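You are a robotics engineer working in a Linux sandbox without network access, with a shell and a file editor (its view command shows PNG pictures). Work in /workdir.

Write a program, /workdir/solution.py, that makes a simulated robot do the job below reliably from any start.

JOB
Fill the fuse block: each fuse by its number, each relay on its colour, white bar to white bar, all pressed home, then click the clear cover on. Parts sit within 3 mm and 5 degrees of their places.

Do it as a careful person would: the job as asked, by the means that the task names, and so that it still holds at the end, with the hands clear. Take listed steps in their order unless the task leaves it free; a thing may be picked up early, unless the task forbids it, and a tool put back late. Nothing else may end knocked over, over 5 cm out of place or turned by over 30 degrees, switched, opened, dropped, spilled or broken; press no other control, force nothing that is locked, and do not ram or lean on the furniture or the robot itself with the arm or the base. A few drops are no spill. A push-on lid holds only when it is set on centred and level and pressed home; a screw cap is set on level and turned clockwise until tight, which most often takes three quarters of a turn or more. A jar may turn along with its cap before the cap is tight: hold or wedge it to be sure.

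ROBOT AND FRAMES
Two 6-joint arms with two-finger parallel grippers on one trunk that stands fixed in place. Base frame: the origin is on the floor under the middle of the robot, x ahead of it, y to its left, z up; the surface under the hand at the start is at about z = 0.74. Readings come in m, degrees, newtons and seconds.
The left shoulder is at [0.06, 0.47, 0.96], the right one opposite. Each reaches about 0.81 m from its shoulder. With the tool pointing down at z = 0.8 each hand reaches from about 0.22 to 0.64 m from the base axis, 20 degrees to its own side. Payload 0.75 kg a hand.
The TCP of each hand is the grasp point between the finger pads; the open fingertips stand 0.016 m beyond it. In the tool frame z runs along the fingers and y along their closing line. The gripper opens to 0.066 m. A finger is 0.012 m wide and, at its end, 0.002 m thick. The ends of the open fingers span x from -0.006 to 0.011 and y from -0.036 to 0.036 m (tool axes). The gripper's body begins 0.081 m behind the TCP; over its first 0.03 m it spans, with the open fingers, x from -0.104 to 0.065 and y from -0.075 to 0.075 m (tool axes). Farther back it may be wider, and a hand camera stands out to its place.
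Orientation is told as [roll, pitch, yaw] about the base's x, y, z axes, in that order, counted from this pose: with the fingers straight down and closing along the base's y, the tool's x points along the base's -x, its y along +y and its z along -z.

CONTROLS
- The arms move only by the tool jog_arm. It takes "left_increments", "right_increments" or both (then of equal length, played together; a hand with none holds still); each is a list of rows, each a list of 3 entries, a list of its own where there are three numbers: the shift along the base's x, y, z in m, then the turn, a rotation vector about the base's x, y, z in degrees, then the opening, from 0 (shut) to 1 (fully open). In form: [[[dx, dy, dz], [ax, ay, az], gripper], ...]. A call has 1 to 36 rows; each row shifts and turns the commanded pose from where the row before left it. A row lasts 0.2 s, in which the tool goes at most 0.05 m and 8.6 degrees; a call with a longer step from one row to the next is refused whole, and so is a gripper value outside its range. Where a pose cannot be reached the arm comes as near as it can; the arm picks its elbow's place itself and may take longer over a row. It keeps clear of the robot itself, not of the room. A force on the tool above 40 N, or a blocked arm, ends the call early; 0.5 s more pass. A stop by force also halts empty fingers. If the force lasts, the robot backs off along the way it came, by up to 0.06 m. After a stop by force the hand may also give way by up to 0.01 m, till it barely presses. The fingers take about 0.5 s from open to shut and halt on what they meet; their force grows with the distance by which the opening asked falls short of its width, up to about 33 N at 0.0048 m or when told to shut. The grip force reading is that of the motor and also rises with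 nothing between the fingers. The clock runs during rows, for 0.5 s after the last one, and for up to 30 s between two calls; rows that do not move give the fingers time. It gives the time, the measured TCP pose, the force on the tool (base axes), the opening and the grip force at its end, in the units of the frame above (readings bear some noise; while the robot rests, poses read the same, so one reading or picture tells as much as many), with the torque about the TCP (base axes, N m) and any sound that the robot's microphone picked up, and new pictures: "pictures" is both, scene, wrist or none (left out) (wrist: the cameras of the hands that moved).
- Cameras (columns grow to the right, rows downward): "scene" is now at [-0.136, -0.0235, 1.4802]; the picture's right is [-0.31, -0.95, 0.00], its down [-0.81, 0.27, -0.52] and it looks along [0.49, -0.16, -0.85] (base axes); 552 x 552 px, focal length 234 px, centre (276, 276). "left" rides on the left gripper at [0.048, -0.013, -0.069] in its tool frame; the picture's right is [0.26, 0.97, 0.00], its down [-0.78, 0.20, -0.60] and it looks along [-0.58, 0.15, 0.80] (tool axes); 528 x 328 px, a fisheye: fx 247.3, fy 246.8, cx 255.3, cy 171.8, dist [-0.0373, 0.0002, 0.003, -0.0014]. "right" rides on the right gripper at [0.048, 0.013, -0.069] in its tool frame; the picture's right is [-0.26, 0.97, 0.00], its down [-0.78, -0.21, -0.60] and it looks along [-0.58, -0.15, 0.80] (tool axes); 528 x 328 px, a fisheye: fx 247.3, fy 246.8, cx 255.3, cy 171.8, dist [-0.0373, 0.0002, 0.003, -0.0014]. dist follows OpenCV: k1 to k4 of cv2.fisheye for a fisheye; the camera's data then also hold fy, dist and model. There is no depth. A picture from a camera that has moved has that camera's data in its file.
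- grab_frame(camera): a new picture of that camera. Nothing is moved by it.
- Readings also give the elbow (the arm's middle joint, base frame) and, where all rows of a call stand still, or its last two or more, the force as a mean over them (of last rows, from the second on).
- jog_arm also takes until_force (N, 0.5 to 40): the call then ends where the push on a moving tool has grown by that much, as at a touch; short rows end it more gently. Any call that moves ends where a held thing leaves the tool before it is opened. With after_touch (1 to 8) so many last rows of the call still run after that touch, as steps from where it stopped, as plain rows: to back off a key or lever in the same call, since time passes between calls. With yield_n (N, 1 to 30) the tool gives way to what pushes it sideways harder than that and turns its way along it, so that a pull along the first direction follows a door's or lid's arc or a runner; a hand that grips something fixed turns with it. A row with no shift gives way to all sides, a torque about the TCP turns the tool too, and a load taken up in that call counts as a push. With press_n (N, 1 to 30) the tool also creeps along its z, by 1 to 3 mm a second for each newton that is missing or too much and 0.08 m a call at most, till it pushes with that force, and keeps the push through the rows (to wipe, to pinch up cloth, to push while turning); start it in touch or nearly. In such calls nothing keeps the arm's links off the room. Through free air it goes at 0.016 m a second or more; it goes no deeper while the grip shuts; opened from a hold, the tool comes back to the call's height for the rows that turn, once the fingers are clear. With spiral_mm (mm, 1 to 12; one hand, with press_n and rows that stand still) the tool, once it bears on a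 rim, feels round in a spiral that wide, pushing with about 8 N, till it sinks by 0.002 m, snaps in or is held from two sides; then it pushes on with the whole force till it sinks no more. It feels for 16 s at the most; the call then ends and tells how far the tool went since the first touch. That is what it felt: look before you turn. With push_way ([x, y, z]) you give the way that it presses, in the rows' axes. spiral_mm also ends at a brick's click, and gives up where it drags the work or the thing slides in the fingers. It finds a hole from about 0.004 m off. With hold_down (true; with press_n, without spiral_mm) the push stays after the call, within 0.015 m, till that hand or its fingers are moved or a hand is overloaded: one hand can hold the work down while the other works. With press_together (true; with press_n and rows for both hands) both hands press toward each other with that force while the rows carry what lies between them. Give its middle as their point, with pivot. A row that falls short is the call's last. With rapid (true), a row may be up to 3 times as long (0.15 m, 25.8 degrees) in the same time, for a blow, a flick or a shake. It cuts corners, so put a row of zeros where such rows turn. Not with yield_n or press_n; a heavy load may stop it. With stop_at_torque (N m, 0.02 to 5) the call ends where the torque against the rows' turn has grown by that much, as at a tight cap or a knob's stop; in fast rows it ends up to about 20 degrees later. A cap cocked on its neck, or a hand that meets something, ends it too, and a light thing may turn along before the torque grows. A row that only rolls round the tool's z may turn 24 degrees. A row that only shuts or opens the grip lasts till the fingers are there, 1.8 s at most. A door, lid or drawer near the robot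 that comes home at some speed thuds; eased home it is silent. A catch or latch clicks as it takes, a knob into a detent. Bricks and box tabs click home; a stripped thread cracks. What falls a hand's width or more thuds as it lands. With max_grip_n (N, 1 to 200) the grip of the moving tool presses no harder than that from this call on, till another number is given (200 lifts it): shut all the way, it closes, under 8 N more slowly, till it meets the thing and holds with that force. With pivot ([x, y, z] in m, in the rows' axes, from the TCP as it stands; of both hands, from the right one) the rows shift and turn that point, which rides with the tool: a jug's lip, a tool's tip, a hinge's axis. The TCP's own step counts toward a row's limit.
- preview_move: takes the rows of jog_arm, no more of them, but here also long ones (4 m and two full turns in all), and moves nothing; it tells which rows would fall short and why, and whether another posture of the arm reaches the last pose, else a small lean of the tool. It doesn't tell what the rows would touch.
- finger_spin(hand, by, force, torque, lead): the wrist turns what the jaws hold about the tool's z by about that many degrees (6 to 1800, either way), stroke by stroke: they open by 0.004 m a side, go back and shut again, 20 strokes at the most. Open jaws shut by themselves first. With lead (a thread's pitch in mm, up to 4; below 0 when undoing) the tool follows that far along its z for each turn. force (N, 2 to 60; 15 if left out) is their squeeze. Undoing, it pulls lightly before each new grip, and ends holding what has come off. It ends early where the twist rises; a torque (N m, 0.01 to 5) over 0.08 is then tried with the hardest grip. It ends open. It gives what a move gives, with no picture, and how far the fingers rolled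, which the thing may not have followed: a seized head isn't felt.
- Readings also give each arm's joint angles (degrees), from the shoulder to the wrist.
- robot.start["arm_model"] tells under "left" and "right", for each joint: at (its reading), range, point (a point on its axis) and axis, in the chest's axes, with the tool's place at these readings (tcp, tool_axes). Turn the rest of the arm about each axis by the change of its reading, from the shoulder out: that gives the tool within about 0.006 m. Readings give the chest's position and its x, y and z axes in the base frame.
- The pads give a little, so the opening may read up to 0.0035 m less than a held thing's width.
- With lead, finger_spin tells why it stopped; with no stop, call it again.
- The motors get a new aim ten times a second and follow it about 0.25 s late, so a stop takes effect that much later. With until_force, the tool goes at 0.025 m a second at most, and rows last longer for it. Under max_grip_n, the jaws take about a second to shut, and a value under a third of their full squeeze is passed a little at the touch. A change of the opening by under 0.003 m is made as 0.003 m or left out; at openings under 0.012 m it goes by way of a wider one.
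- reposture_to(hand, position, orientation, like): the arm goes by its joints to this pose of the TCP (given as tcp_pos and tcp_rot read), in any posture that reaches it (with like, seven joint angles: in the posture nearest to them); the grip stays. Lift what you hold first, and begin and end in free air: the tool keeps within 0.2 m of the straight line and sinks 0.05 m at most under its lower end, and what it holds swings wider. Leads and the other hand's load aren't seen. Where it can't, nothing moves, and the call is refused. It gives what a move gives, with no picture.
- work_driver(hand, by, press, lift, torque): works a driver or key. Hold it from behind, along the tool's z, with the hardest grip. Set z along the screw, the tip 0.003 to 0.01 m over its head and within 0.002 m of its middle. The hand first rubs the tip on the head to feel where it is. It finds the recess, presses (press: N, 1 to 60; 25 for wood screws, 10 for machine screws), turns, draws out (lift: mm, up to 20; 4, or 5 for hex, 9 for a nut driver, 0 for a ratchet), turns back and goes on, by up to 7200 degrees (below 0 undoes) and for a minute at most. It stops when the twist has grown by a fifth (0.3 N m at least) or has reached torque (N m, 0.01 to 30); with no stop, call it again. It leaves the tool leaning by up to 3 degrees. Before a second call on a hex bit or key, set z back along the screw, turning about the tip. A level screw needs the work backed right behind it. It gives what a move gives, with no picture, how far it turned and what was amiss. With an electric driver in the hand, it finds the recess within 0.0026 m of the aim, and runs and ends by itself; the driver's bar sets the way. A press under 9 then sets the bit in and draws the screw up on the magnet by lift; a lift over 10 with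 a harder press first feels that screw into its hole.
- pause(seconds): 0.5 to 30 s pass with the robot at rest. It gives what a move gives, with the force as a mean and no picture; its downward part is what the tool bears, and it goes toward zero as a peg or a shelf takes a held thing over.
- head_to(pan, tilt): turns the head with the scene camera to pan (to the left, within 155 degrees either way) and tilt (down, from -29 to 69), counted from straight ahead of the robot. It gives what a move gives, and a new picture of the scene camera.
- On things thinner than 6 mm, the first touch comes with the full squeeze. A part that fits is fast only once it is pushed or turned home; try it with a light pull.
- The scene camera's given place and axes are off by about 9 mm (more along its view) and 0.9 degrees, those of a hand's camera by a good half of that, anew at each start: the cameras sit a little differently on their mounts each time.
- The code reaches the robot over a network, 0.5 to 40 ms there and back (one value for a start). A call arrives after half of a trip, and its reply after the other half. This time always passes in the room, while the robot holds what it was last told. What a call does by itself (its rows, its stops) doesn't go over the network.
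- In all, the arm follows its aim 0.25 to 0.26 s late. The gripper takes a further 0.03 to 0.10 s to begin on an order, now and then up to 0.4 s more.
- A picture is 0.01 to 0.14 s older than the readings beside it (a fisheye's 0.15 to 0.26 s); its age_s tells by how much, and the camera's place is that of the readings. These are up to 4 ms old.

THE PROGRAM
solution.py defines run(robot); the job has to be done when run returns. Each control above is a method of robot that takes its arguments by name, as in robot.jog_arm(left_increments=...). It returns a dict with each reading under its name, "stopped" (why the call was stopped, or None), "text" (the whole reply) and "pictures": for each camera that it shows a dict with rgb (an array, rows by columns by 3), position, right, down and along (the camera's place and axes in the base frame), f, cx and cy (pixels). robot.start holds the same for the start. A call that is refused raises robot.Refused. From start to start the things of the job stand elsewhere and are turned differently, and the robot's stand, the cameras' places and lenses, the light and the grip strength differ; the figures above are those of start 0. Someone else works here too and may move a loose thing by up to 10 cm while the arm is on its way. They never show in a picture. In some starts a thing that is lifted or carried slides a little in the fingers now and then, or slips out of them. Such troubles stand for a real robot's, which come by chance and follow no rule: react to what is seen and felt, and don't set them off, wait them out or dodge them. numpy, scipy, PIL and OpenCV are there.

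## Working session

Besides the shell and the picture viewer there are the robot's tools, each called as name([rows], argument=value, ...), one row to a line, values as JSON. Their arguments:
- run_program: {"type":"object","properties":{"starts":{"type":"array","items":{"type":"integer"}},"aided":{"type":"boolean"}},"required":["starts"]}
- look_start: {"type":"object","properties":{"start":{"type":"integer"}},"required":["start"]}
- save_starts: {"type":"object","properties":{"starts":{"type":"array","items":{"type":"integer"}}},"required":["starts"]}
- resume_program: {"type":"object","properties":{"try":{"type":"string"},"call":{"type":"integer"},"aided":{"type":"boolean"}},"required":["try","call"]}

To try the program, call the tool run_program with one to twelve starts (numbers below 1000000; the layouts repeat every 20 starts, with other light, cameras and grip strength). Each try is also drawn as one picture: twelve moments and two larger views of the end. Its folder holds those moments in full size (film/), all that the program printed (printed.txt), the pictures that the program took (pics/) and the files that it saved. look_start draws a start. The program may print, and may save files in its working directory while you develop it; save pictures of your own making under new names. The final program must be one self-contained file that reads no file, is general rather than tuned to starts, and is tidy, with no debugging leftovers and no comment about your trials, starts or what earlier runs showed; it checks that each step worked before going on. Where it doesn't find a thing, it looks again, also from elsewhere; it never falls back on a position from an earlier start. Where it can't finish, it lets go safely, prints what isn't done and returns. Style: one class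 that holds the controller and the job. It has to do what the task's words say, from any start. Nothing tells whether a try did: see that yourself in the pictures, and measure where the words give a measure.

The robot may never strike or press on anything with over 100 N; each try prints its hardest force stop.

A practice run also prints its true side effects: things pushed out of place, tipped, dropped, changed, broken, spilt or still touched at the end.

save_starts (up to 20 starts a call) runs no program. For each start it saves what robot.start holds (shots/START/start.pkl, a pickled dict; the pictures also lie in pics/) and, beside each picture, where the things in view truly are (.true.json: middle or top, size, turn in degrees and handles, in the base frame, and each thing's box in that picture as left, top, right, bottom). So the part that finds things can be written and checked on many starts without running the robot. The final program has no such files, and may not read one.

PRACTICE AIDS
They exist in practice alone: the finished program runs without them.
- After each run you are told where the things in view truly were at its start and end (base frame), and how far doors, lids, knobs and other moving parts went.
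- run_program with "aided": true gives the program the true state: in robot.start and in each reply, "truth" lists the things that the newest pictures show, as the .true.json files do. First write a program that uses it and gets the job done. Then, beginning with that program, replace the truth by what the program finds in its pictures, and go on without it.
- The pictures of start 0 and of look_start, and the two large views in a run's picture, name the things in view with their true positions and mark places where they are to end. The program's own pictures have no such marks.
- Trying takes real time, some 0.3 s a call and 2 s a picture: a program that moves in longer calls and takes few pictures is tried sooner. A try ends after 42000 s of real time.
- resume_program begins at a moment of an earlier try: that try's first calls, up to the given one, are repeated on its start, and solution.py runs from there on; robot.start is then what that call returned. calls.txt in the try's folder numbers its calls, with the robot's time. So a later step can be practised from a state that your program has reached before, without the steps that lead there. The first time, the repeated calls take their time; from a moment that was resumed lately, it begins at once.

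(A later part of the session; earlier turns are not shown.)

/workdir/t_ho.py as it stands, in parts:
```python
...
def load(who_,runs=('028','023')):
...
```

run_program(starts=[161,162,163,164,166,167,171,172,173,176,177,179], aided=true)

```text
start 161: the program ran to its end; ended at 977 s after 609 calls; force stops 0; side effects: none; picture: runs/033_start161/film.png
truly, at the start (base frame, m): fuse block middle [0.285, -0.193, 0.769], turned -89.0 degrees; blue cube relay middle [0.323, 0.065, 0.772], turned -89.0 degrees; grey cube relay middle [0.325, -0.035, 0.772], turned -89.0 degrees; green cube relay middle [0.348, 0.177, 0.759], turned 120.0 degrees; brown cube relay middle [0.324, 0.015, 0.772], turned -179.0 degrees; thirty amp fuse middle [0.209, 0.175, 0.744], turned 93.0 degrees; twenty amp fuse middle [0.23, 0.025, 0.771], turned -89.0 degrees; fifty amp fuse middle [0.23, -0.006, 0.771], turned -89.0 degrees; sixty amp fuse middle [0.349, 0.265, 0.744], turned 17.0 degrees; twenty amp fuse middle [0.231, -0.037, 0.771], turned -89.0 degrees; forty amp fuse middle [0.23, 0.056, 0.771], turned -89.0 degrees; clear fuse cover middle [0.285, -0.43, 0.784], turned -89.0 degrees; sponge middle [0.465, 0.04, 0.756]; blue work board middle [0.281, -0.193, 0.753], turned -89.0 degrees; spliced wire with shrink sleeve middle [0.472, -0.075, 0.743], turned -76.0 degrees; scrap basin middle [0.595, 0.21, 0.791], turned -90.0 degrees
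truly, at the end (base frame, m): fuse block middle [0.284, -0.194, 0.769], turned -89.0 degrees; blue cube relay middle [0.313, -0.126, 0.794], turned -89.0 degrees; grey cube relay middle [0.314, -0.171, 0.794], turned -90.0 degrees; green cube relay middle [0.315, -0.216, 0.794], turned -90.0 degrees; brown cube relay middle [0.315, -0.261, 0.794], turned -90.0 degrees; thirty amp fuse middle [0.271, -0.119, 0.791], turned 91.0 degrees; twenty amp fuse middle [0.271, -0.149, 0.791], turned -89.0 degrees; fifty amp fuse middle [0.272, -0.179, 0.791], turned -89.0 degrees; sixty amp fuse middle [0.272, -0.209, 0.791], turned 91.0 degrees; twenty amp fuse middle [0.273, -0.239, 0.791], turned -89.0 degrees; forty amp fuse middle [0.273, -0.269, 0.791], turned -89.0 degrees; clear fuse cover middle [0.292, -0.194, 0.804], turned -89.0 degrees; red test probe middle [0.45, -0.41, 0.745], turned -90.0 degrees; black test probe middle [0.474, -0.41, 0.745], turned -90.0 degrees; multimeter knob middle [0.491, -0.3, 0.776], turned to 0.0 degrees (shut 0.0, open 120.0); usb hub middle [0.465, 0.44, 0.749], turned -90.0 degrees
truly, parts that move: multimeter knob turns from 0 (shut) to 120 (open) degrees: 0 at the start, 0 to 0 on the way, 0 at the end
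Setback: the fingers met something on their way.
Setback: the cover is not where it was.
The block is filled and covered.
end t=977 calls 609 cpu 40

start 162: the program ran to its end; ended at 2611 s after 1277 calls; force stops 0; side effects: none; picture: runs/033_start162/film.png
truly, at the start (base frame, m): fuse block middle [0.288, -0.208, 0.769], turned -90.0 degrees; blue cube relay middle [0.328, 0.05, 0.772], turned -90.0 degrees; grey cube relay middle [0.329, -0.05, 0.772], turned -90.0 degrees; green cube relay middle [0.367, 0.111, 0.766], turned -138.0 degrees; brown cube relay middle [0.328, 0.0, 0.772], turned -180.0 degrees; thirty amp fuse middle [0.384, 0.193, 0.744], turned -176.0 degrees; twenty amp fuse middle [0.234, 0.011, 0.771], turned -90.0 degrees; fifty amp fuse middle [0.234, -0.02, 0.771], turned -90.0 degrees; sixty amp fuse middle [0.233, 0.104, 0.771], turned -90.0 degrees; twenty amp fuse middle [0.254, -0.059, 0.771], turned 41.0 degrees; forty amp fuse middle [0.234, 0.042, 0.771], turned -90.0 degrees; clear fuse cover middle [0.286, -0.445, 0.784], turned -90.0 degrees; sponge middle [0.465, 0.04, 0.756]; blue work board middle [0.284, -0.208, 0.753], turned -90.0 degrees; multimeter knob middle [0.491, -0.3, 0.776], turned to 0.0 degrees (shut 0.0, open 120.0); lithium cell middle [0.452, -0.2, 0.749], turned -78.0 degrees
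truly, at the end (base frame, m): fuse block middle [0.287, -0.209, 0.769], turned -89.0 degrees; blue cube relay middle [0.316, -0.142, 0.794], turned -90.0 degrees; grey cube relay middle [0.317, -0.186, 0.794], turned -90.0 degrees; green cube relay middle [0.317, -0.232, 0.794], turned -90.0 degrees; brown cube relay middle [0.317, -0.277, 0.794], turned -90.0 degrees; thirty amp fuse middle [0.274, -0.134, 0.791], turned 91.0 degrees; twenty amp fuse middle [0.274, -0.164, 0.791], turned -89.0 degrees; fifty amp fuse middle [0.274, -0.194, 0.791], turned -89.0 degrees; sixty amp fuse middle [0.275, -0.224, 0.791], turned 91.0 degrees; twenty amp fuse middle [0.176, -0.412, 0.75], turned 4.0 degrees; forty amp fuse middle [0.275, -0.284, 0.791], turned -89.0 degrees; clear fuse cover middle [0.285, -0.446, 0.784], turned -89.0 degrees; red test probe middle [0.45, -0.41, 0.745], turned -90.0 degrees; memory stick middle [0.465, 0.468, 0.775], turned -90.0 degrees; black test probe middle [0.474, -0.41, 0.745], turned -90.0 degrees; multimeter knob middle [0.491, -0.3, 0.776], turned to 0.0 degrees (shut 0.0, open 120.0)
truly, parts that move: multimeter knob turns from 0 (shut) to 120 (open) degrees: 0 at the start, 0 to 0 on the way, 0 at the end
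Setback: the yellow fuse is not where it was.
Setback: not found: yellow fuse.
Setback: the right arm does not reach there.
Setback: it found no way there; nothing moved.
Setback: not found: yellow fuse.
Setback: the yellow fuse is not where it was.
Setback: not found: yellow fuse.
Setback: the yellow fuse is not where it was.
Setback: not found: yellow fuse.
Setback: the yellow fuse is not where it was.
Setback: not found: yellow fuse.
Setback: the right arm does not reach there.
Setback: it found no way there; nothing moved.
Setback: not found: yellow fuse.
Setback: the right arm does not reach there.
Setback: it found no way there; nothing moved.
Setback: not found: yellow fuse.
Setback: the right arm does not reach there.
Setback: it found no way there; nothing moved.
Setback: not found: yellow fuse.
Setback: the right arm does not reach there.
Setback: it found no way there; nothing moved.
Setback: not found: yellow fuse.
Setback: the right arm does not reach there.
Setback: it found no way there; nothing moved.
Setback: not found: yellow fuse.
Setback: the right arm does not reach there.
Setback: it found no way there; nothing moved.
Setback: not found: yellow fuse.
Setback: the right arm does not reach there.
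Setback: it found no way there; nothing moved.
Not in place: yellow fuse, cover
end t=2611 calls 1269 cpu 92

start 163: the program ran to its end; ended at 1219 s after 736 calls; force stops 0; side effects: none; picture: runs/033_start163/film.png
truly, at the start (base frame, m): fuse block middle [0.388, -0.202, 0.769], turned -89.0 degrees; blue cube relay middle [0.424, 0.057, 0.772], turned -89.0 degrees; grey cube relay middle [0.426, -0.043, 0.772], turned -89.0 degrees; green cube relay middle [0.423, 0.213, 0.754], turned 95.0 degrees; brown cube relay middle [0.425, 0.007, 0.772], turned -179.0 degrees; thirty amp fuse middle [0.352, 0.118, 0.77], turned -3.0 degrees; twenty amp fuse middle [0.331, 0.016, 0.771], turned -89.0 degrees; fifty amp fuse middle [0.332, -0.015, 0.771], turned -89.0 degrees; sixty amp fuse middle [0.477, 0.208, 0.744], turned -61.0 degrees; twenty amp fuse middle [0.332, -0.046, 0.771], turned -89.0 degrees; forty amp fuse middle [0.33, 0.047, 0.771], turned -89.0 degrees; clear fuse cover middle [0.389, -0.439, 0.784], turned -89.0 degrees; blue work board middle [0.384, -0.202, 0.753], turned -89.0 degrees; lithium cell middle [0.552, -0.2, 0.749], turned -78.0 degrees; multimeter knob middle [0.591, -0.3, 0.776], turned to 0.0 degrees (shut 0.0, open 120.0); lithium cell middle [0.605, -0.168, 0.749], turned 8.0 degrees
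truly, at the end (base frame, m): fuse block middle [0.387, -0.203, 0.769], turned -89.0 degrees; blue cube relay middle [0.416, -0.135, 0.794], turned -89.0 degrees; grey cube relay middle [0.416, -0.18, 0.794], turned -90.0 degrees; green cube relay middle [0.417, -0.225, 0.794], turned -89.0 degrees; brown cube relay middle [0.418, -0.27, 0.794], turned -89.0 degrees; thirty amp fuse middle [0.373, -0.128, 0.791], turned -89.0 degrees; twenty amp fuse middle [0.374, -0.158, 0.791], turned 91.0 degrees; fifty amp fuse middle [0.374, -0.188, 0.791], turned 91.0 degrees; sixty amp fuse middle [0.375, -0.218, 0.791], turned 91.0 degrees; twenty amp fuse middle [0.376, -0.248, 0.791], turned -89.0 degrees; forty amp fuse middle [0.376, -0.278, 0.791], turned 91.0 degrees; clear fuse cover middle [0.395, -0.203, 0.804], turned -89.0 degrees; blue work board middle [0.383, -0.203, 0.753], turned -89.0 degrees; red test probe middle [0.55, -0.41, 0.745], turned -90.0 degrees; black test probe middle [0.574, -0.41, 0.745], turned -90.0 degrees; memory stick middle [0.565, 0.468, 0.775], turned -90.0 degrees
truly, parts that move: multimeter knob turns from 0 (shut) to 120 (open) degrees: 0 at the start, 0 to 0 on the way, 0 at the end
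Setback: the blue relay did not find its socket.
Setback: the blue relay did not find its socket.
Setback: the brown relay did not find its socket.
The block is filled and covered.
end t=1219 calls 736 cpu 44

start 164: the program ran to its end; ended at 1322 s after 811 calls; force stops 0; side effects: none; picture: runs/033_start164/film.png
truly, at the start (base frame, m): fuse block middle [0.349, -0.161, 0.769], turned -89.0 degrees; blue cube relay middle [0.457, 0.167, 0.761], turned 44.0 degrees; grey cube relay middle [0.473, -0.044, 0.754], turned -2.0 degrees; green cube relay middle [0.376, 0.211, 0.754], turned 132.0 degrees; brown cube relay middle [0.428, 0.012, 0.766], turned 3.0 degrees; thirty amp fuse middle [0.291, 0.119, 0.771], turned -89.0 degrees; twenty amp fuse middle [0.292, 0.057, 0.771], turned -89.0 degrees; fifty amp fuse middle [0.293, 0.026, 0.771], turned -89.0 degrees; sixty amp fuse middle [0.272, 0.225, 0.744], turned 98.0 degrees; twenty amp fuse middle [0.294, -0.005, 0.771], turned -89.0 degrees; forty amp fuse middle [0.292, 0.088, 0.771], turned -89.0 degrees; clear fuse cover middle [0.348, -0.413, 0.784], turned 84.0 degrees; sponge middle [0.515, 0.09, 0.756]; blue work board middle [0.345, -0.161, 0.753], turned -89.0 degrees; spliced wire with shrink sleeve middle [0.522, -0.025, 0.743], turned -76.0 degrees; lithium cell middle [0.502, -0.15, 0.749], turned -78.0 degrees
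truly, at the end (base frame, m): fuse block middle [0.348, -0.161, 0.769], turned -89.0 degrees; blue cube relay middle [0.377, -0.093, 0.794], turned -90.0 degrees; grey cube relay middle [0.378, -0.139, 0.794], turned -89.0 degrees; green cube relay middle [0.379, -0.183, 0.793], turned -89.0 degrees; brown cube relay middle [0.379, -0.229, 0.794], turned -90.0 degrees; thirty amp fuse middle [0.335, -0.087, 0.791], turned 91.0 degrees; twenty amp fuse middle [0.335, -0.117, 0.791], turned 91.0 degrees; fifty amp fuse middle [0.336, -0.147, 0.791], turned -89.0 degrees; sixty amp fuse middle [0.336, -0.177, 0.791], turned 91.0 degrees; twenty amp fuse middle [0.337, -0.207, 0.791], turned -89.0 degrees; forty amp fuse middle [0.337, -0.237, 0.791], turned 91.0 degrees; clear fuse cover middle [0.356, -0.161, 0.804], turned 91.0 degrees; red test probe middle [0.5, -0.36, 0.745], turned -90.0 degrees; black test probe middle [0.524, -0.36, 0.745], turned -90.0 degrees; usb hub middle [0.515, 0.49, 0.749], turned -90.0 degrees; multimeter knob middle [0.541, -0.25, 0.776], turned to 0.0 degrees (shut 0.0, open 120.0)
truly, parts that move: multimeter knob turns from 0 (shut) to 120 (open) degrees: 0 at the start, 0 to 0 on the way, 0 at the end
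Setback: the fingers did not shut on the right thing.
Setback: the fingers did not shut on the right thing.
The block is filled and covered.
end t=1322 calls 811 cpu 48

start 166: the program ran to its end; ended at 1106 s after 672 calls; force stops 0; side effects: none; picture: runs/033_start166/film.png
truly, at the start (base frame, m): fuse block middle [0.284, -0.209, 0.769], turned -91.0 degrees; blue cube relay middle [0.329, 0.049, 0.772], turned -91.0 degrees; grey cube relay middle [0.327, -0.051, 0.772], turned -91.0 degrees; green cube relay middle [0.347, 0.174, 0.758], turned 113.0 degrees; brown cube relay middle [0.328, -0.001, 0.772], turned 179.0 degrees; thirty amp fuse middle [0.226, 0.144, 0.752], turned 90.0 degrees; twenty amp fuse middle [0.234, 0.011, 0.771], turned -91.0 degrees; fifty amp fuse middle [0.234, -0.02, 0.771], turned -91.0 degrees; sixty amp fuse middle [0.247, 0.241, 0.744], turned -46.0 degrees; twenty amp fuse middle [0.233, -0.051, 0.771], turned -91.0 degrees; forty amp fuse middle [0.274, 0.073, 0.756], turned 87.0 degrees; clear fuse cover middle [0.303, -0.449, 0.784], turned 174.0 degrees; sponge middle [0.465, 0.04, 0.756]; blue work board middle [0.28, -0.209, 0.753], turned -91.0 degrees; multimeter knob middle [0.491, -0.3, 0.776], turned to 0.0 degrees (shut 0.0, open 120.0); lithium cell middle [0.452, -0.2, 0.749], turned -78.0 degrees
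truly, at the end (base frame, m): fuse block middle [0.284, -0.209, 0.769], turned -91.0 degrees; blue cube relay middle [0.314, -0.142, 0.794], turned -91.0 degrees; grey cube relay middle [0.314, -0.187, 0.794], turned -91.0 degrees; green cube relay middle [0.313, -0.232, 0.794], turned -91.0 degrees; brown cube relay middle [0.313, -0.277, 0.794], turned -91.0 degrees; thirty amp fuse middle [0.272, -0.134, 0.791], turned 89.0 degrees; twenty amp fuse middle [0.271, -0.254, 0.791], turned -91.0 degrees; fifty amp fuse middle [0.272, -0.194, 0.791], turned -91.0 degrees; sixty amp fuse middle [0.271, -0.224, 0.791], turned 89.0 degrees; twenty amp fuse middle [0.272, -0.164, 0.791], turned -91.0 degrees; forty amp fuse middle [0.27, -0.284, 0.791], turned 89.0 degrees; clear fuse cover middle [0.292, -0.21, 0.804], turned -91.0 degrees; red test probe middle [0.45, -0.41, 0.745], turned -90.0 degrees; black test probe middle [0.474, -0.41, 0.745], turned -90.0 degrees; memory stick middle [0.465, 0.468, 0.775], turned -90.0 degrees; multimeter knob middle [0.491, -0.3, 0.776], turned to 0.0 degrees (shut 0.0, open 120.0)
truly, parts that move: multimeter knob turns from 0 (shut) to 120 (open) degrees: 0 at the start, 0 to 0 on the way, 0 at the end
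The block is filled and covered.
end t=1106 calls 672 cpu 49

start 167: the program ran to its end; ended at 1445 s after 891 calls; force stops 0; side effects: none; picture: runs/033_start167/film.png
truly, at the start (base frame, m): fuse block middle [0.346, -0.125, 0.769], turned -91.0 degrees; blue cube relay middle [0.392, 0.133, 0.772], turned -91.0 degrees; grey cube relay middle [0.484, -0.024, 0.754], turned 8.0 degrees; green cube relay middle [0.463, 0.187, 0.759], turned 11.0 degrees; brown cube relay middle [0.391, 0.083, 0.772], turned 179.0 degrees; thirty amp fuse middle [0.298, 0.157, 0.771], turned -91.0 degrees; twenty amp fuse middle [0.297, 0.095, 0.771], turned -91.0 degrees; fifty amp fuse middle [0.297, 0.064, 0.771], turned -91.0 degrees; sixty amp fuse middle [0.337, 0.202, 0.756], turned -71.0 degrees; twenty amp fuse middle [0.296, 0.033, 0.771], turned -91.0 degrees; forty amp fuse middle [0.298, 0.126, 0.771], turned -91.0 degrees; clear fuse cover middle [0.339, -0.361, 0.784], turned -91.0 degrees; blue work board middle [0.342, -0.124, 0.753], turned -91.0 degrees; lithium cell middle [0.502, -0.15, 0.749], turned -78.0 degrees; spliced wire with shrink sleeve middle [0.522, -0.025, 0.743], turned -76.0 degrees; multimeter knob middle [0.541, -0.25, 0.776], turned to 0.0 degrees (shut 0.0, open 120.0)
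truly, at the end (base frame, m): fuse block middle [0.346, -0.125, 0.769], turned -91.0 degrees; blue cube relay middle [0.377, -0.058, 0.794], turned -91.0 degrees; grey cube relay middle [0.376, -0.103, 0.794], turned -90.0 degrees; green cube relay middle [0.375, -0.148, 0.794], turned -91.0 degrees; brown cube relay middle [0.375, -0.193, 0.794], turned -91.0 degrees; thirty amp fuse middle [0.335, -0.05, 0.791], turned 89.0 degrees; twenty amp fuse middle [0.334, -0.08, 0.791], turned 89.0 degrees; fifty amp fuse middle [0.334, -0.11, 0.791], turned -91.0 degrees; sixty amp fuse middle [0.333, -0.14, 0.791], turned 89.0 degrees; twenty amp fuse middle [0.333, -0.17, 0.791], turned -91.0 degrees; forty amp fuse middle [0.332, -0.2, 0.791], turned 89.0 degrees; clear fuse cover middle [0.354, -0.125, 0.804], turned -91.0 degrees; red test probe middle [0.5, -0.36, 0.745], turned -90.0 degrees; black test probe middle [0.524, -0.36, 0.745], turned -90.0 degrees; multimeter knob middle [0.541, -0.25, 0.776], turned to 0.0 degrees (shut 0.0, open 120.0); usb hub middle [0.515, 0.49, 0.749], turned -90.0 degrees
truly, parts that move: multimeter knob turns from 0 (shut) to 120 (open) degrees: 0 at the start, 0 to 0 on the way, 0 at the end
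Setback: the fingers did not shut on the right thing.
The block is filled and covered.
end t=1445 calls 891 cpu 109

start 171: the program ran to its end; ended at 3452 s after 1731 calls; force stops 0; side effects: none; picture: runs/033_start171/film.png
truly, at the start (base frame, m): fuse block middle [0.34, -0.121, 0.769], turned -89.0 degrees; blue cube relay middle [0.377, 0.138, 0.772], turned -89.0 degrees; grey cube relay middle [0.478, -0.02, 0.754], turned -118.0 degrees; green cube relay middle [0.426, 0.253, 0.758], turned 80.0 degrees; brown cube relay middle [0.378, 0.088, 0.772], turned -179.0 degrees; thirty amp fuse middle [0.283, 0.159, 0.771], turned -89.0 degrees; twenty amp fuse middle [0.284, 0.097, 0.771], turned -89.0 degrees; fifty amp fuse middle [0.284, 0.066, 0.771], turned -89.0 degrees; sixty amp fuse middle [0.307, 0.226, 0.756], turned 57.0 degrees; twenty amp fuse middle [0.285, 0.035, 0.771], turned -89.0 degrees; forty amp fuse middle [0.283, 0.128, 0.771], turned -89.0 degrees; clear fuse cover middle [0.34, -0.358, 0.784], turned -89.0 degrees; blue work board middle [0.336, -0.121, 0.753], turned -89.0 degrees; sponge middle [0.515, 0.09, 0.756]; scrap basin middle [0.645, 0.26, 0.791], turned -90.0 degrees; old heat sink middle [0.609, 0.275, 0.752], turned -105.0 degrees
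truly, at the end (base frame, m): fuse block middle [0.339, -0.122, 0.769], turned -89.0 degrees; blue cube relay middle [0.368, -0.053, 0.794], turned -89.0 degrees; grey cube relay middle [0.275, 0.051, 0.78], turned -3.0 degrees; green cube relay middle [0.37, -0.144, 0.794], turned -88.0 degrees; brown cube relay middle [0.371, -0.188, 0.794], turned -89.0 degrees; thirty amp fuse middle [0.326, -0.047, 0.791], turned 91.0 degrees; twenty amp fuse middle [0.326, -0.077, 0.791], turned 91.0 degrees; fifty amp fuse middle [0.327, -0.107, 0.791], turned -89.0 degrees; sixty amp fuse middle [0.327, -0.137, 0.791], turned 91.0 degrees; twenty amp fuse middle [0.328, -0.167, 0.791], turned -89.0 degrees; forty amp fuse middle [0.328, -0.197, 0.791], turned 91.0 degrees; clear fuse cover middle [0.34, -0.358, 0.784], turned -89.0 degrees; red test probe middle [0.5, -0.36, 0.745], turned -90.0 degrees; black test probe middle [0.524, -0.36, 0.745], turned -90.0 degrees; multimeter knob middle [0.541, -0.25, 0.776], turned to 0.0 degrees (shut 0.0, open 120.0); usb hub middle [0.515, 0.49, 0.749], turned -90.0 degrees
truly, parts that move: multimeter knob turns from 0 (shut) to 120 (open) degrees: 0 at the start, 0 to 0 on the way, 0 at the end
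Setback: the grey relay is not where it was.
Setback: not found: grey relay.
Setback: the grey relay is not where it was.
Setback: not found: grey relay.
Setback: the grey relay is not where it was.
Setback: not found: grey relay.
Setback: the grey relay is not where it was.
Setback: not found: grey relay.
Setback: the grey relay is not where it was.
Setback: not found: grey relay.
Setback: the grey relay is not where it was.
Setback: not found: grey relay.
Setback: the grey relay is not where it was.
Setback: not found: grey relay.
Setback: the grey relay is not where it was.
Setback: not found: grey relay.
Setback: the grey relay is not where it was.
Setback: not found: grey relay.
Setback: the grey relay is not where it was.
Setback: not found: grey relay.
Setback: the grey relay is not where it was.
Setback: not found: grey relay.
Setback: the grey relay is not where it was.
Setback: not found: grey relay.
Setback: the grey relay is not where it was.
Setback: not found: grey relay.
Setback: the grey relay is not where it was.
Setback: not found: grey relay.
Setback: the grey relay is not where it was.
Setback: not found: grey relay.
Not in place: grey relay, cover
end t=3452 calls 1731 cpu 175

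start 172: the program ran to its end; ended at 1088 s after 699 calls; force stops 0; side effects: none; picture: runs/033_start172/film.png
truly, at the start (base frame, m): fuse block middle [0.408, -0.259, 0.769], turned 97.0 degrees; blue cube relay middle [0.428, 0.038, 0.772], turned -89.0 degrees; grey cube relay middle [0.538, -0.134, 0.754], turned -121.0 degrees; green cube relay middle [0.476, 0.119, 0.766], turned 56.0 degrees; brown cube relay middle [0.474, -0.013, 0.766], turned -28.0 degrees; thirty amp fuse middle [0.334, 0.059, 0.771], turned -89.0 degrees; twenty amp fuse middle [0.335, -0.003, 0.771], turned -89.0 degrees; fifty amp fuse middle [0.335, -0.034, 0.771], turned -89.0 degrees; sixty amp fuse middle [0.351, 0.133, 0.751], turned 88.0 degrees; twenty amp fuse middle [0.336, -0.065, 0.771], turned -89.0 degrees; forty amp fuse middle [0.334, 0.028, 0.771], turned -89.0 degrees; clear fuse cover middle [0.392, -0.502, 0.784], turned 92.0 degrees; blue work board middle [0.386, -0.221, 0.753], turned -89.0 degrees; sponge middle [0.565, -0.01, 0.756]; lithium cell middle [0.552, -0.25, 0.749], turned -78.0 degrees; multimeter knob middle [0.591, -0.35, 0.776], turned to 0.0 degrees (shut 0.0, open 120.0)
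truly, at the end (base frame, m): fuse block middle [0.407, -0.259, 0.769], turned 97.0 degrees; blue cube relay middle [0.386, -0.33, 0.794], turned 97.0 degrees; grey cube relay middle [0.381, -0.285, 0.794], turned 98.0 degrees; green cube relay middle [0.375, -0.24, 0.793], turned 97.0 degrees; brown cube relay middle [0.369, -0.196, 0.794], turned 99.0 degrees; thirty amp fuse middle [0.429, -0.332, 0.791], turned -83.0 degrees; twenty amp fuse middle [0.425, -0.302, 0.791], turned -83.0 degrees; fifty amp fuse middle [0.421, -0.272, 0.791], turned -83.0 degrees; sixty amp fuse middle [0.417, -0.242, 0.791], turned 97.0 degrees; twenty amp fuse middle [0.413, -0.213, 0.791], turned -83.0 degrees; forty amp fuse middle [0.409, -0.183, 0.791], turned 97.0 degrees; clear fuse cover middle [0.399, -0.26, 0.804], turned -82.0 degrees; blue work board middle [0.386, -0.221, 0.753], turned -89.0 degrees; red test probe middle [0.55, -0.46, 0.745], turned -90.0 degrees; multimeter knob middle [0.591, -0.35, 0.776], turned to 0.0 degrees (shut 0.0, open 120.0); memory stick middle [0.565, 0.418, 0.775], turned -90.0 degrees
truly, parts that move: multimeter knob turns from 0 (shut) to 120 (open) degrees: 0 at the start, 0 to 0 on the way, 0 at the end
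Setback: the right hand does not see the brown relay.
The block is filled and covered.
end t=1088 calls 699 cpu 56

start 173: the program ran to its end; ended at 1420 s after 911 calls; force stops 1, the hardest at 40 N; side effects: none; picture: runs/033_start173/film.png
truly, at the start (base frame, m): fuse block middle [0.43, -0.132, 0.769], turned -78.0 degrees; blue cube relay middle [0.442, 0.15, 0.772], turned -90.0 degrees; grey cube relay middle [0.524, 0.068, 0.754], turned -63.0 degrees; green cube relay middle [0.513, 0.238, 0.761], turned -22.0 degrees; brown cube relay middle [0.442, 0.1, 0.772], turned 180.0 degrees; thirty amp fuse middle [0.349, 0.173, 0.771], turned -90.0 degrees; twenty amp fuse middle [0.389, 0.101, 0.756], turned 76.0 degrees; fifty amp fuse middle [0.393, 0.031, 0.756], turned 64.0 degrees; sixty amp fuse middle [0.349, 0.204, 0.771], turned -90.0 degrees; twenty amp fuse middle [0.348, 0.049, 0.771], turned -90.0 degrees; forty amp fuse middle [0.348, 0.142, 0.771], turned -90.0 degrees; clear fuse cover middle [0.406, -0.396, 0.784], turned -81.0 degrees; blue work board middle [0.395, -0.108, 0.753], turned -90.0 degrees; lithium cell middle [0.552, -0.1, 0.749], turned -78.0 degrees; sponge middle [0.565, 0.14, 0.756]; multimeter knob middle [0.591, -0.2, 0.776], turned to 0.0 degrees (shut 0.0, open 120.0)
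truly, at the end (base frame, m): fuse block middle [0.43, -0.132, 0.769], turned -78.0 degrees; blue cube relay middle [0.445, -0.06, 0.794], turned -78.0 degrees; grey cube relay middle [0.454, -0.104, 0.794], turned -77.0 degrees; green cube relay middle [0.464, -0.148, 0.793], turned -77.0 degrees; brown cube relay middle [0.473, -0.192, 0.794], turned -78.0 degrees; thirty amp fuse middle [0.402, -0.062, 0.791], turned 102.0 degrees; twenty amp fuse middle [0.408, -0.091, 0.791], turned 102.0 degrees; fifty amp fuse middle [0.414, -0.12, 0.791], turned 102.0 degrees; sixty amp fuse middle [0.421, -0.15, 0.791], turned 102.0 degrees; twenty amp fuse middle [0.427, -0.179, 0.791], turned 102.0 degrees; forty amp fuse middle [0.434, -0.208, 0.791], turned -78.0 degrees; clear fuse cover middle [0.437, -0.131, 0.804], turned -78.0 degrees; red test probe middle [0.55, -0.31, 0.745], turned -90.0 degrees; black test probe middle [0.574, -0.31, 0.745], turned -90.0 degrees; blue work board middle [0.395, -0.108, 0.753], turned -90.0 degrees; multimeter knob middle [0.591, -0.2, 0.776], turned to 0.0 degrees (shut 0.0, open 120.0)
truly, parts that move: multimeter knob turns from 0 (shut) to 120 (open) degrees: 0 at the start, 0 to 0 on the way, 0 at the end
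The block is filled and covered.
end t=1420 calls 911 cpu 64

start 176: the program ran to its end; ended at 1287 s after 811 calls; force stops 0; side effects: none; picture: runs/033_start176/film.png
truly, at the start (base frame, m): fuse block middle [0.351, -0.143, 0.769], turned -90.0 degrees; blue cube relay middle [0.393, 0.115, 0.772], turned -90.0 degrees; grey cube relay middle [0.393, 0.015, 0.772], turned -90.0 degrees; green cube relay middle [0.464, 0.181, 0.758], turned 2.0 degrees; brown cube relay middle [0.393, 0.065, 0.772], turned -180.0 degrees; thirty amp fuse middle [0.328, 0.204, 0.755], turned 93.0 degrees; twenty amp fuse middle [0.299, 0.076, 0.771], turned -90.0 degrees; fifty amp fuse middle [0.299, 0.045, 0.771], turned -90.0 degrees; sixty amp fuse middle [0.29, 0.207, 0.753], turned 92.0 degrees; twenty amp fuse middle [0.299, 0.014, 0.771], turned -90.0 degrees; forty amp fuse middle [0.339, 0.134, 0.756], turned 3.0 degrees; clear fuse cover middle [0.348, -0.38, 0.784], turned -90.0 degrees; blue work board middle [0.347, -0.143, 0.753], turned -90.0 degrees; multimeter knob middle [0.541, -0.25, 0.776], turned to 0.0 degrees (shut 0.0, open 120.0); lithium cell middle [0.502, -0.15, 0.749], turned -78.0 degrees; multimeter middle [0.555, -0.255, 0.754], turned -90.0 degrees
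truly, at the end (base frame, m): fuse block middle [0.351, -0.144, 0.769], turned -90.0 degrees; blue cube relay middle [0.381, -0.076, 0.794], turned -90.0 degrees; grey cube relay middle [0.381, -0.121, 0.793], turned -91.0 degrees; green cube relay middle [0.381, -0.166, 0.794], turned -91.0 degrees; brown cube relay middle [0.381, -0.211, 0.794], turned -90.0 degrees; thirty amp fuse middle [0.338, -0.069, 0.791], turned 90.0 degrees; twenty amp fuse middle [0.338, -0.099, 0.791], turned -90.0 degrees; fifty amp fuse middle [0.338, -0.129, 0.791], turned 90.0 degrees; sixty amp fuse middle [0.338, -0.159, 0.791], turned 90.0 degrees; twenty amp fuse middle [0.338, -0.189, 0.791], turned -90.0 degrees; forty amp fuse middle [0.339, -0.219, 0.791], turned 90.0 degrees; clear fuse cover middle [0.359, -0.144, 0.804], turned -90.0 degrees; red test probe middle [0.5, -0.36, 0.745], turned -90.0 degrees; black test probe middle [0.524, -0.36, 0.745], turned -90.0 degrees; multimeter knob middle [0.541, -0.25, 0.776], turned to 0.0 degrees (shut 0.0, open 120.0); usb hub middle [0.515, 0.49, 0.749], turned -90.0 degrees
truly, parts that move: multimeter knob turns from 0 (shut) to 120 (open) degrees: 0 at the start, 0 to 0 on the way, 0 at the end
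Setback: the left arm does not reach there.
Setback: the left arm does not reach there.
Setback: not found: blue fuse.
The block is filled and covered.
end t=1287 calls 811 cpu 56

start 177: the program ran to its end; ended at 1466 s after 894 calls; force stops 0; side effects: none; picture: runs/033_start177/film.png
truly, at the start (base frame, m): fuse block middle [0.391, -0.153, 0.769], turned -94.0 degrees; blue cube relay middle [0.428, 0.148, 0.772], turned -89.0 degrees; grey cube relay middle [0.43, 0.048, 0.772], turned -89.0 degrees; green cube relay middle [0.427, 0.198, 0.772], turned 1.0 degrees; brown cube relay middle [0.429, 0.098, 0.772], turned -179.0 degrees; thirty amp fuse middle [0.352, 0.24, 0.753], turned 89.0 degrees; twenty amp fuse middle [0.379, 0.098, 0.756], turned 118.0 degrees; fifty amp fuse middle [0.382, 0.043, 0.756], turned -175.0 degrees; sixty amp fuse middle [0.333, 0.2, 0.771], turned -89.0 degrees; twenty amp fuse middle [0.336, 0.045, 0.771], turned -89.0 degrees; forty amp fuse middle [0.334, 0.138, 0.771], turned -89.0 degrees; clear fuse cover middle [0.423, -0.396, 0.784], turned -5.0 degrees; blue work board middle [0.388, -0.111, 0.753], turned -89.0 degrees; lithium cell middle [0.552, -0.1, 0.749], turned -78.0 degrees; multimeter knob middle [0.591, -0.2, 0.776], turned to 0.0 degrees (shut 0.0, open 120.0); lithium cell middle [0.605, -0.068, 0.749], turned 8.0 degrees
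truly, at the end (base frame, m): fuse block middle [0.391, -0.154, 0.769], turned -94.0 degrees; blue cube relay middle [0.425, -0.088, 0.794], turned -94.0 degrees; grey cube relay middle [0.422, -0.133, 0.794], turned -94.0 degrees; green cube relay middle [0.419, -0.178, 0.794], turned -93.0 degrees; brown cube relay middle [0.416, -0.223, 0.794], turned -94.0 degrees; thirty amp fuse middle [0.383, -0.078, 0.791], turned 86.0 degrees; twenty amp fuse middle [0.381, -0.108, 0.791], turned 86.0 degrees; fifty amp fuse middle [0.38, -0.138, 0.791], turned 86.0 degrees; sixty amp fuse middle [0.378, -0.168, 0.791], turned 86.0 degrees; twenty amp fuse middle [0.376, -0.198, 0.791], turned 86.0 degrees; forty amp fuse middle [0.374, -0.228, 0.791], turned 86.0 degrees; clear fuse cover middle [0.399, -0.154, 0.804], turned 86.0 degrees; red test probe middle [0.55, -0.31, 0.745], turned -90.0 degrees; black test probe middle [0.574, -0.31, 0.745], turned -90.0 degrees; blue work board middle [0.388, -0.111, 0.753], turned -89.0 degrees; multimeter knob middle [0.591, -0.2, 0.776], turned to 0.0 degrees (shut 0.0, open 120.0)
truly, parts that move: multimeter knob turns from 0 (shut) to 120 (open) degrees: 0 at the start, 0 to 0 on the way, 0 at the end
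The block is filled and covered.
end t=1466 calls 894 cpu 83

start 179: the program ran to its end; ended at 1017 s after 649 calls; force stops 0; side effects: none; picture: runs/033_start179/film.png
truly, at the start (base frame, m): fuse block middle [0.352, -0.19, 0.769], turned -90.0 degrees; blue cube relay middle [0.394, 0.068, 0.772], turned -90.0 degrees; grey cube relay middle [0.484, -0.06, 0.754], turned 51.0 degrees; green cube relay middle [0.448, 0.183, 0.754], turned -94.0 degrees; brown cube relay middle [0.394, 0.018, 0.772], turned 180.0 degrees; thirty amp fuse middle [0.325, 0.169, 0.751], turned 53.0 degrees; twenty amp fuse middle [0.3, 0.029, 0.771], turned -90.0 degrees; fifty amp fuse middle [0.3, -0.002, 0.771], turned -90.0 degrees; sixty amp fuse middle [0.3, 0.188, 0.744], turned -28.0 degrees; twenty amp fuse middle [0.3, -0.033, 0.771], turned -90.0 degrees; forty amp fuse middle [0.3, 0.06, 0.771], turned -90.0 degrees; clear fuse cover middle [0.376, -0.424, 0.784], turned -109.0 degrees; blue work board middle [0.348, -0.19, 0.753], turned -90.0 degrees; lithium cell middle [0.502, -0.2, 0.749], turned -78.0 degrees; sponge middle [0.515, 0.04, 0.756]; multimeter knob middle [0.541, -0.3, 0.776], turned to 0.0 degrees (shut 0.0, open 120.0)
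truly, at the end (base frame, m): fuse block middle [0.351, -0.191, 0.769], turned -90.0 degrees; blue cube relay middle [0.381, -0.123, 0.794], turned -90.0 degrees; grey cube relay middle [0.381, -0.168, 0.794], turned -90.0 degrees; green cube relay middle [0.381, -0.213, 0.794], turned -89.0 degrees; brown cube relay middle [0.381, -0.258, 0.794], turned -90.0 degrees; thirty amp fuse middle [0.339, -0.116, 0.791], turned 90.0 degrees; twenty amp fuse middle [0.339, -0.146, 0.791], turned -90.0 degrees; fifty amp fuse middle [0.339, -0.176, 0.791], turned -90.0 degrees; sixty amp fuse middle [0.339, -0.206, 0.791], turned 90.0 degrees; twenty amp fuse middle [0.339, -0.236, 0.791], turned -90.0 degrees; forty amp fuse middle [0.339, -0.266, 0.791], turned -90.0 degrees; clear fuse cover middle [0.359, -0.191, 0.804], turned -90.0 degrees; red test probe middle [0.5, -0.41, 0.745], turned -90.0 degrees; black test probe middle [0.524, -0.41, 0.745], turned -90.0 degrees; memory stick middle [0.515, 0.468, 0.775], turned -90.0 degrees; multimeter knob middle [0.541, -0.3, 0.776], turned to 0.0 degrees (shut 0.0, open 120.0)
truly, parts that move: multimeter knob turns from 0 (shut) to 120 (open) degrees: 0 at the start, 0 to 0 on the way, 0 at the end
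Setback: the grey relay did not find its socket.
The block is filled and covered.
end t=1016 calls 649 cpu 33
```

```bash
cd /workdir; n=$(grep -n "!!" runs/033_start162/log.txt | head -1 | cut -d: -f1); sed -n "$((n-32)),$((n+6))p" runs/033_start162/log.txt | cut -c1-170
```

```text
   bear 252 11  [-0.3  0.3  8.6] [ 0.3 -0.1 -0.1] F [3. 4. 8.] 
   bear 253 6 3.5 [-0.5  0.3  7.4] [ 0.5  0.  -0.2] F [0. 1. 8.] 
   bear 254 14  [-0.7  0.2  6.5] [ 0.4 -0.   0.1] F [-1.  1. 16.] 
   bear 255 18  [-0.7  0.2  6.1] [0.3 0.1 0.1] F [ 0.  1. 20.] 
   bear 256 23  [-0.6 -0.   2.5] [0.1 0.1 0.1] F [ 3.  4. 16.] CLICK
   bear 257 20  [-0.6 -0.   2.1] [0.1 0.1 0.1] F [ 1.  2. 23.] 
   bear 258 0  [-0.6  0.1  2.3] [ 0.1  0.1 -0. ] F [2. 1. 5.] 
  plan yellow fuse [247. -59. 776.] lead 0.17 err [-7.9  4.6 -1. ] tilt 1/2 r direct c1.2 lean1 sz8+15 roll0 bite11
pick 260 t=411 yellow fuse
   refit 262 pick sc 0.73 [-2.2 -3.6 -0.6] [ 0.4  0.9 -8.7] err [-7.3  0.5 -1.5] tilt 1/2 was [-7.9  4.6 -1. ] t 1/2
   feed 268 n4 [-0.5 -0.3 -0.7] [ 0.1 -0.1  0.2]
   take 269 [-0.2 -0.5  0.1] [-0.1 -0.  -0.1] w 6.9 F [-2.6 -4.1  3.4]
   feed 271 n2 [ 0.  -0.1 12.6] [0. 0. 0.]
   bear 272 -20 30.7 [-2.3  1.2  4.1] [-0.1  0.2 -0.4] F [ -1.   2. -23.] 
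   feed 274 n2 [-3.4  5.6 12.4] [-0.9  0.1 -0.3]
   bear 275 -20 30.7 [-0.5  1.6  8.6] [-0.2 -0.2 -0.5] F [  0.   7. -27.] 
   feed 277 n2 [-1.  -0.1 12.5] [ 0.  -0.1  0.3]
   bear 278 -20 30.7 [ 8.  12.3 41.4] [ 3.2 -1.7 -0.1] F [ 1.  4. -4.] 
   feed 281 n3 [ 1.5 -0.  -0.6] [-0.   0.  -0.1]
   refit 283 check_hold sc 0.77 [-0.  -0.2 -0.5] [-0. -0.  0.] err [-7.7  1.6 -2. ] tilt 1/2 was [-7.8  1.7 -1.6] t 1/2
survey 283 t=455
   found brown relay [321.   0. 778.] lead 0.23 err [-6.3  0.1  0. ] tilt 0/0
   found green relay [359. 105. 766.] lead 0.44 err [-7.2  1.2 -0.1] tilt 90/90
   found grey relay [321. -50. 778.] lead 0.09 err [-6.6  0.3  0. ] tilt 0/0
   found blue relay [320.  50. 778.] lead 0.34 err [-6.9 -0.1 -0. ] tilt 0/0
   found orange fuse [226.  40. 776.] lead 0.30 err [-7.3 -0.6 -1.1] tilt 0/0
lay 316 t=534 right
   refit 319 check_hold sc 0.63 [-0.1 -0.3 -0.4] [ 0.  0. -0.] err [-8.8  0.9 -2.2] tilt 36/36 was [-8.5  0.6 -1.9] t 36/36
   feed 324 n3 [-0.1  0.7  0.4] [-0.1 -0.2  0. ]
inspect 326 t=556 yellow fuse
   found yellow fuse NONE
   found yellow fuse NONE
!! 339 RuntimeError('the yellow fuse is not where it was')
  plan orange fuse [226.  40. 776.] lead 0.30 err [-7.3 -0.6 -1.1] tilt 0/0 r direct c1.2 lean0 sz8+15 roll0 bite11
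pick 342 t=597 orange fuse
   [344] heard: thud
   refit 345 pick sc 0.74 [ 0.3 -0.1 -0. ] [ 0.1 -0.2 -1. ] err [-7.4 -0.9 -1.1] tilt 0/0 was [-7.3 -0.6 -1.1] t 0/0
   feed 351 n4 [-0.4 -1.  -0.1] [0.  0.1 0.1]
   take 352 [-0.7 -0.5 -0.2] [ 0.  -0.2 -0. ] w 7.6 F [-3.6 -9.6  1.8]
```

```bash
cd /workdir && n=$(grep -n "!!" runs/033_start171/log.txt | head -1 | cut -d: -f1); sed -n "$((n-18)),$((n+8))p" runs/033_start171/log.txt | cut -c1-170; grep "found grey" runs/033_start171/log.txt | cut -c1-100 | sort | uniq -c | sort -rn | head -8
```

```text
   bear 502 20  [-0.4 -0.4 -2.3] [-0.4  0.1  0.1] F [ 2.  1. 23.] 
   bear 503 0  [-0.7 -0.3 -2.1] [-0.3  0.1  0.1] F [-2. -1.  2.] 
inspect 505 t=786 grey relay
   found grey relay [484. -83. 754.] lead 0.29 err [-5.   0.9 -0.1] tilt 89/90
   found grey relay [485. -82. 756.] lead 0.31 err [-3.4  2.3  0.5] tilt 80/90
  plan grey relay [485. -82. 756.] lead 0.31 err [-3.4  2.3  0.5] tilt 80/90 r LAY c12.4 lean11 sz28+15 roll0 bite14
pick 515 t=808 grey relay
   refit 517 pick sc 0.61 [-0.1  0.6  0. ] [0.7 0.  0.4] err [-2.8  2.   0.5] tilt 80/90 was [-3.4  2.3  0.5] t 80/90
   feed 525 n5 [-0.1  0.4 -0.8] [-0.1  0.1 -0.1]
   take 526 [ 0.3  1.4 -0.7] [-0.3  0.  -0.1] w 27.1 F [-11.3 -10.9   3. ]
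   feed 529 n3 [ 0.2 -0.8 -0.7] [0.2 0.1 0.1]
   refit 531 check_hold sc 0.26 [ 0.2 -0.  -0.6] [0. 0. 0.] err [-3.7  1.4  0.7] tilt 80/90 was [-3.4  1.9  0.7] t 80/90
lay 531 t=831 right
   refit 534 check_hold sc 0.28 [-0.6  0.6 -1.3] [ 0.  -0.1  0.1] err [-3.2 -0.4 -2.5] tilt 91/100 was [-2.4  0.7 -1.9] t 90/100
   feed 538 n3 [ 0.5 -0.4 -1.9] [ 0.2  0.2 -0.3]
inspect 540 t=850 grey relay
   found grey relay NONE
   found grey relay NONE
!! 554 RuntimeError('the grey relay is not where it was')
inspect 557 t=897 green relay
   found green relay [422. 253. 752.] lead 0.14 err [-3.8  0.1 -0.1] tilt 180/180
  plan green relay [422. 253. 752.] lead 0.14 err [-3.8  0.1 -0.1] tilt 180/180 l LAY c10.2 lean35 sz28+15 roll0 bite21
pick 563 t=911 green relay
   refit 566 pick sc 0.69 [-3.6  1.9 -0.5] [ 0.1 -0.2 -1.1] err [-2.6 -3.7  0.5] tilt 180/180 was [-3.8  0.1 -0.1] t 180/180
   feed 574 n6 [ 0.3 -0.2  0.4] [ 0.  -0.1  0.2]
   take 575 [ 0.9 -0.7  0.9] [0.1 0.  0.2] w 26.8 F [-4.2  1.8  6.5]
   feed 578 n3 [ 1.   0.6 -0.4] [-0.   0.2  0.1]
     38    found grey relay NONE
      1    found grey relay [485. -82. 756.] lead 0.31 err [-3.4  2.3  0.5] tilt 80/90
      1    found grey relay [484. -83. 754.] lead 0.29 err [-5.   0.9 -0.1] tilt 89/90
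      1    found grey relay [476. -16. 754.] lead 0.23 err [-4.6 -0.8 -0.3] tilt 90/90
      1    found grey relay [276.  54. 779.] lead 0.43 err [-4.7 -0.2 -0.6] tilt 89/90
      1    found grey relay [276.  54. 779.] lead 0.41 err [-4.6 -0.1 -0.7] tilt 90/90
      1    found grey relay [276.  54. 779.] lead 0.40 err [-4.7 -0.  -0.7] tilt 90/90
      1    found grey relay [276.  54. 779.] lead 0.30 err [-4.3 -0.3 -0.7] tilt 90/90
```

```bash
cd /workdir && ls runs/033_start162/finds | tr '\n' ' ' | cut -c1-200; echo; ls runs/033_start171/finds | tr '\n' ' ' | cut -c1-200; echo; python3 - <<'EOF'
import pickle,glob,cv2,numpy as np,trial
from job import *
f=sorted(glob.glob('runs/033_start162/finds/*.pkl')); f=[x for x in f if 326<int(x[-8:-4])<341][-1]
views=pickle.load(open(f,'rb'))[0]; print(f,[v.hand for v in views])
ims=[v.rgb[:,:,::-1] for v in views[:3]]
for n in (319,345):
    v=pickle.load(open('runs/033_start162/crops/%04d.pkl'%n,'rb'))[0][0]; ims.append(v.rgb[:,:,::-1])
ims.append(views[-1].rgb[:,:,::-1])
cv2.imwrite('v/m.png',np.vstack([np.hstack(ims[:3]),np.hstack(ims[3:])]))
f=sorted(glob.glob('runs/033_start171/finds/*.pkl')); f=[x for x in f if 540<int(x[-8:-4])<556][-1]
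views=pickle.load(open(f,'rb'))[0]; print(f,[v.hand for v in views]); ims=[v.rgb[:,:,::-1] for v in views]
cv2.imwrite('v/n.png',np.vstack([np.hstack(ims[:3]),np.hstack(ims[3:6])]))
EOF
```

```text
0034.pkl 0040.pkl 0068.pkl 0206.pkl 0316.pkl 0333.pkl 0339.pkl 0453.pkl 0575.pkl 0608.pkl 0643.pkl 0649.pkl 0655.pkl 0692.pkl 0726.pkl 0733.pkl 0741.pkl 0780.pkl 0786.pkl 0790.pkl 0827.pkl 0860.pkl 08

0034.pkl 0065.pkl 0142.pkl 0238.pkl 0360.pkl 0447.pkl 0511.pkl 0515.pkl 0548.pkl 0554.pkl 0563.pkl 0593.pkl 0679.pkl 0773.pkl 0780.pkl 0786.pkl 0825.pkl 0859.pkl 0865.pkl 0871.pkl 0910.pkl 0916.pkl 09

runs/033_start162/finds/0339.pkl ['left', 'left', 'left', 'left', 'left', 'left']
runs/033_start171/finds/0554.pkl ['left', 'left', 'left', 'left', 'left', 'left']
```

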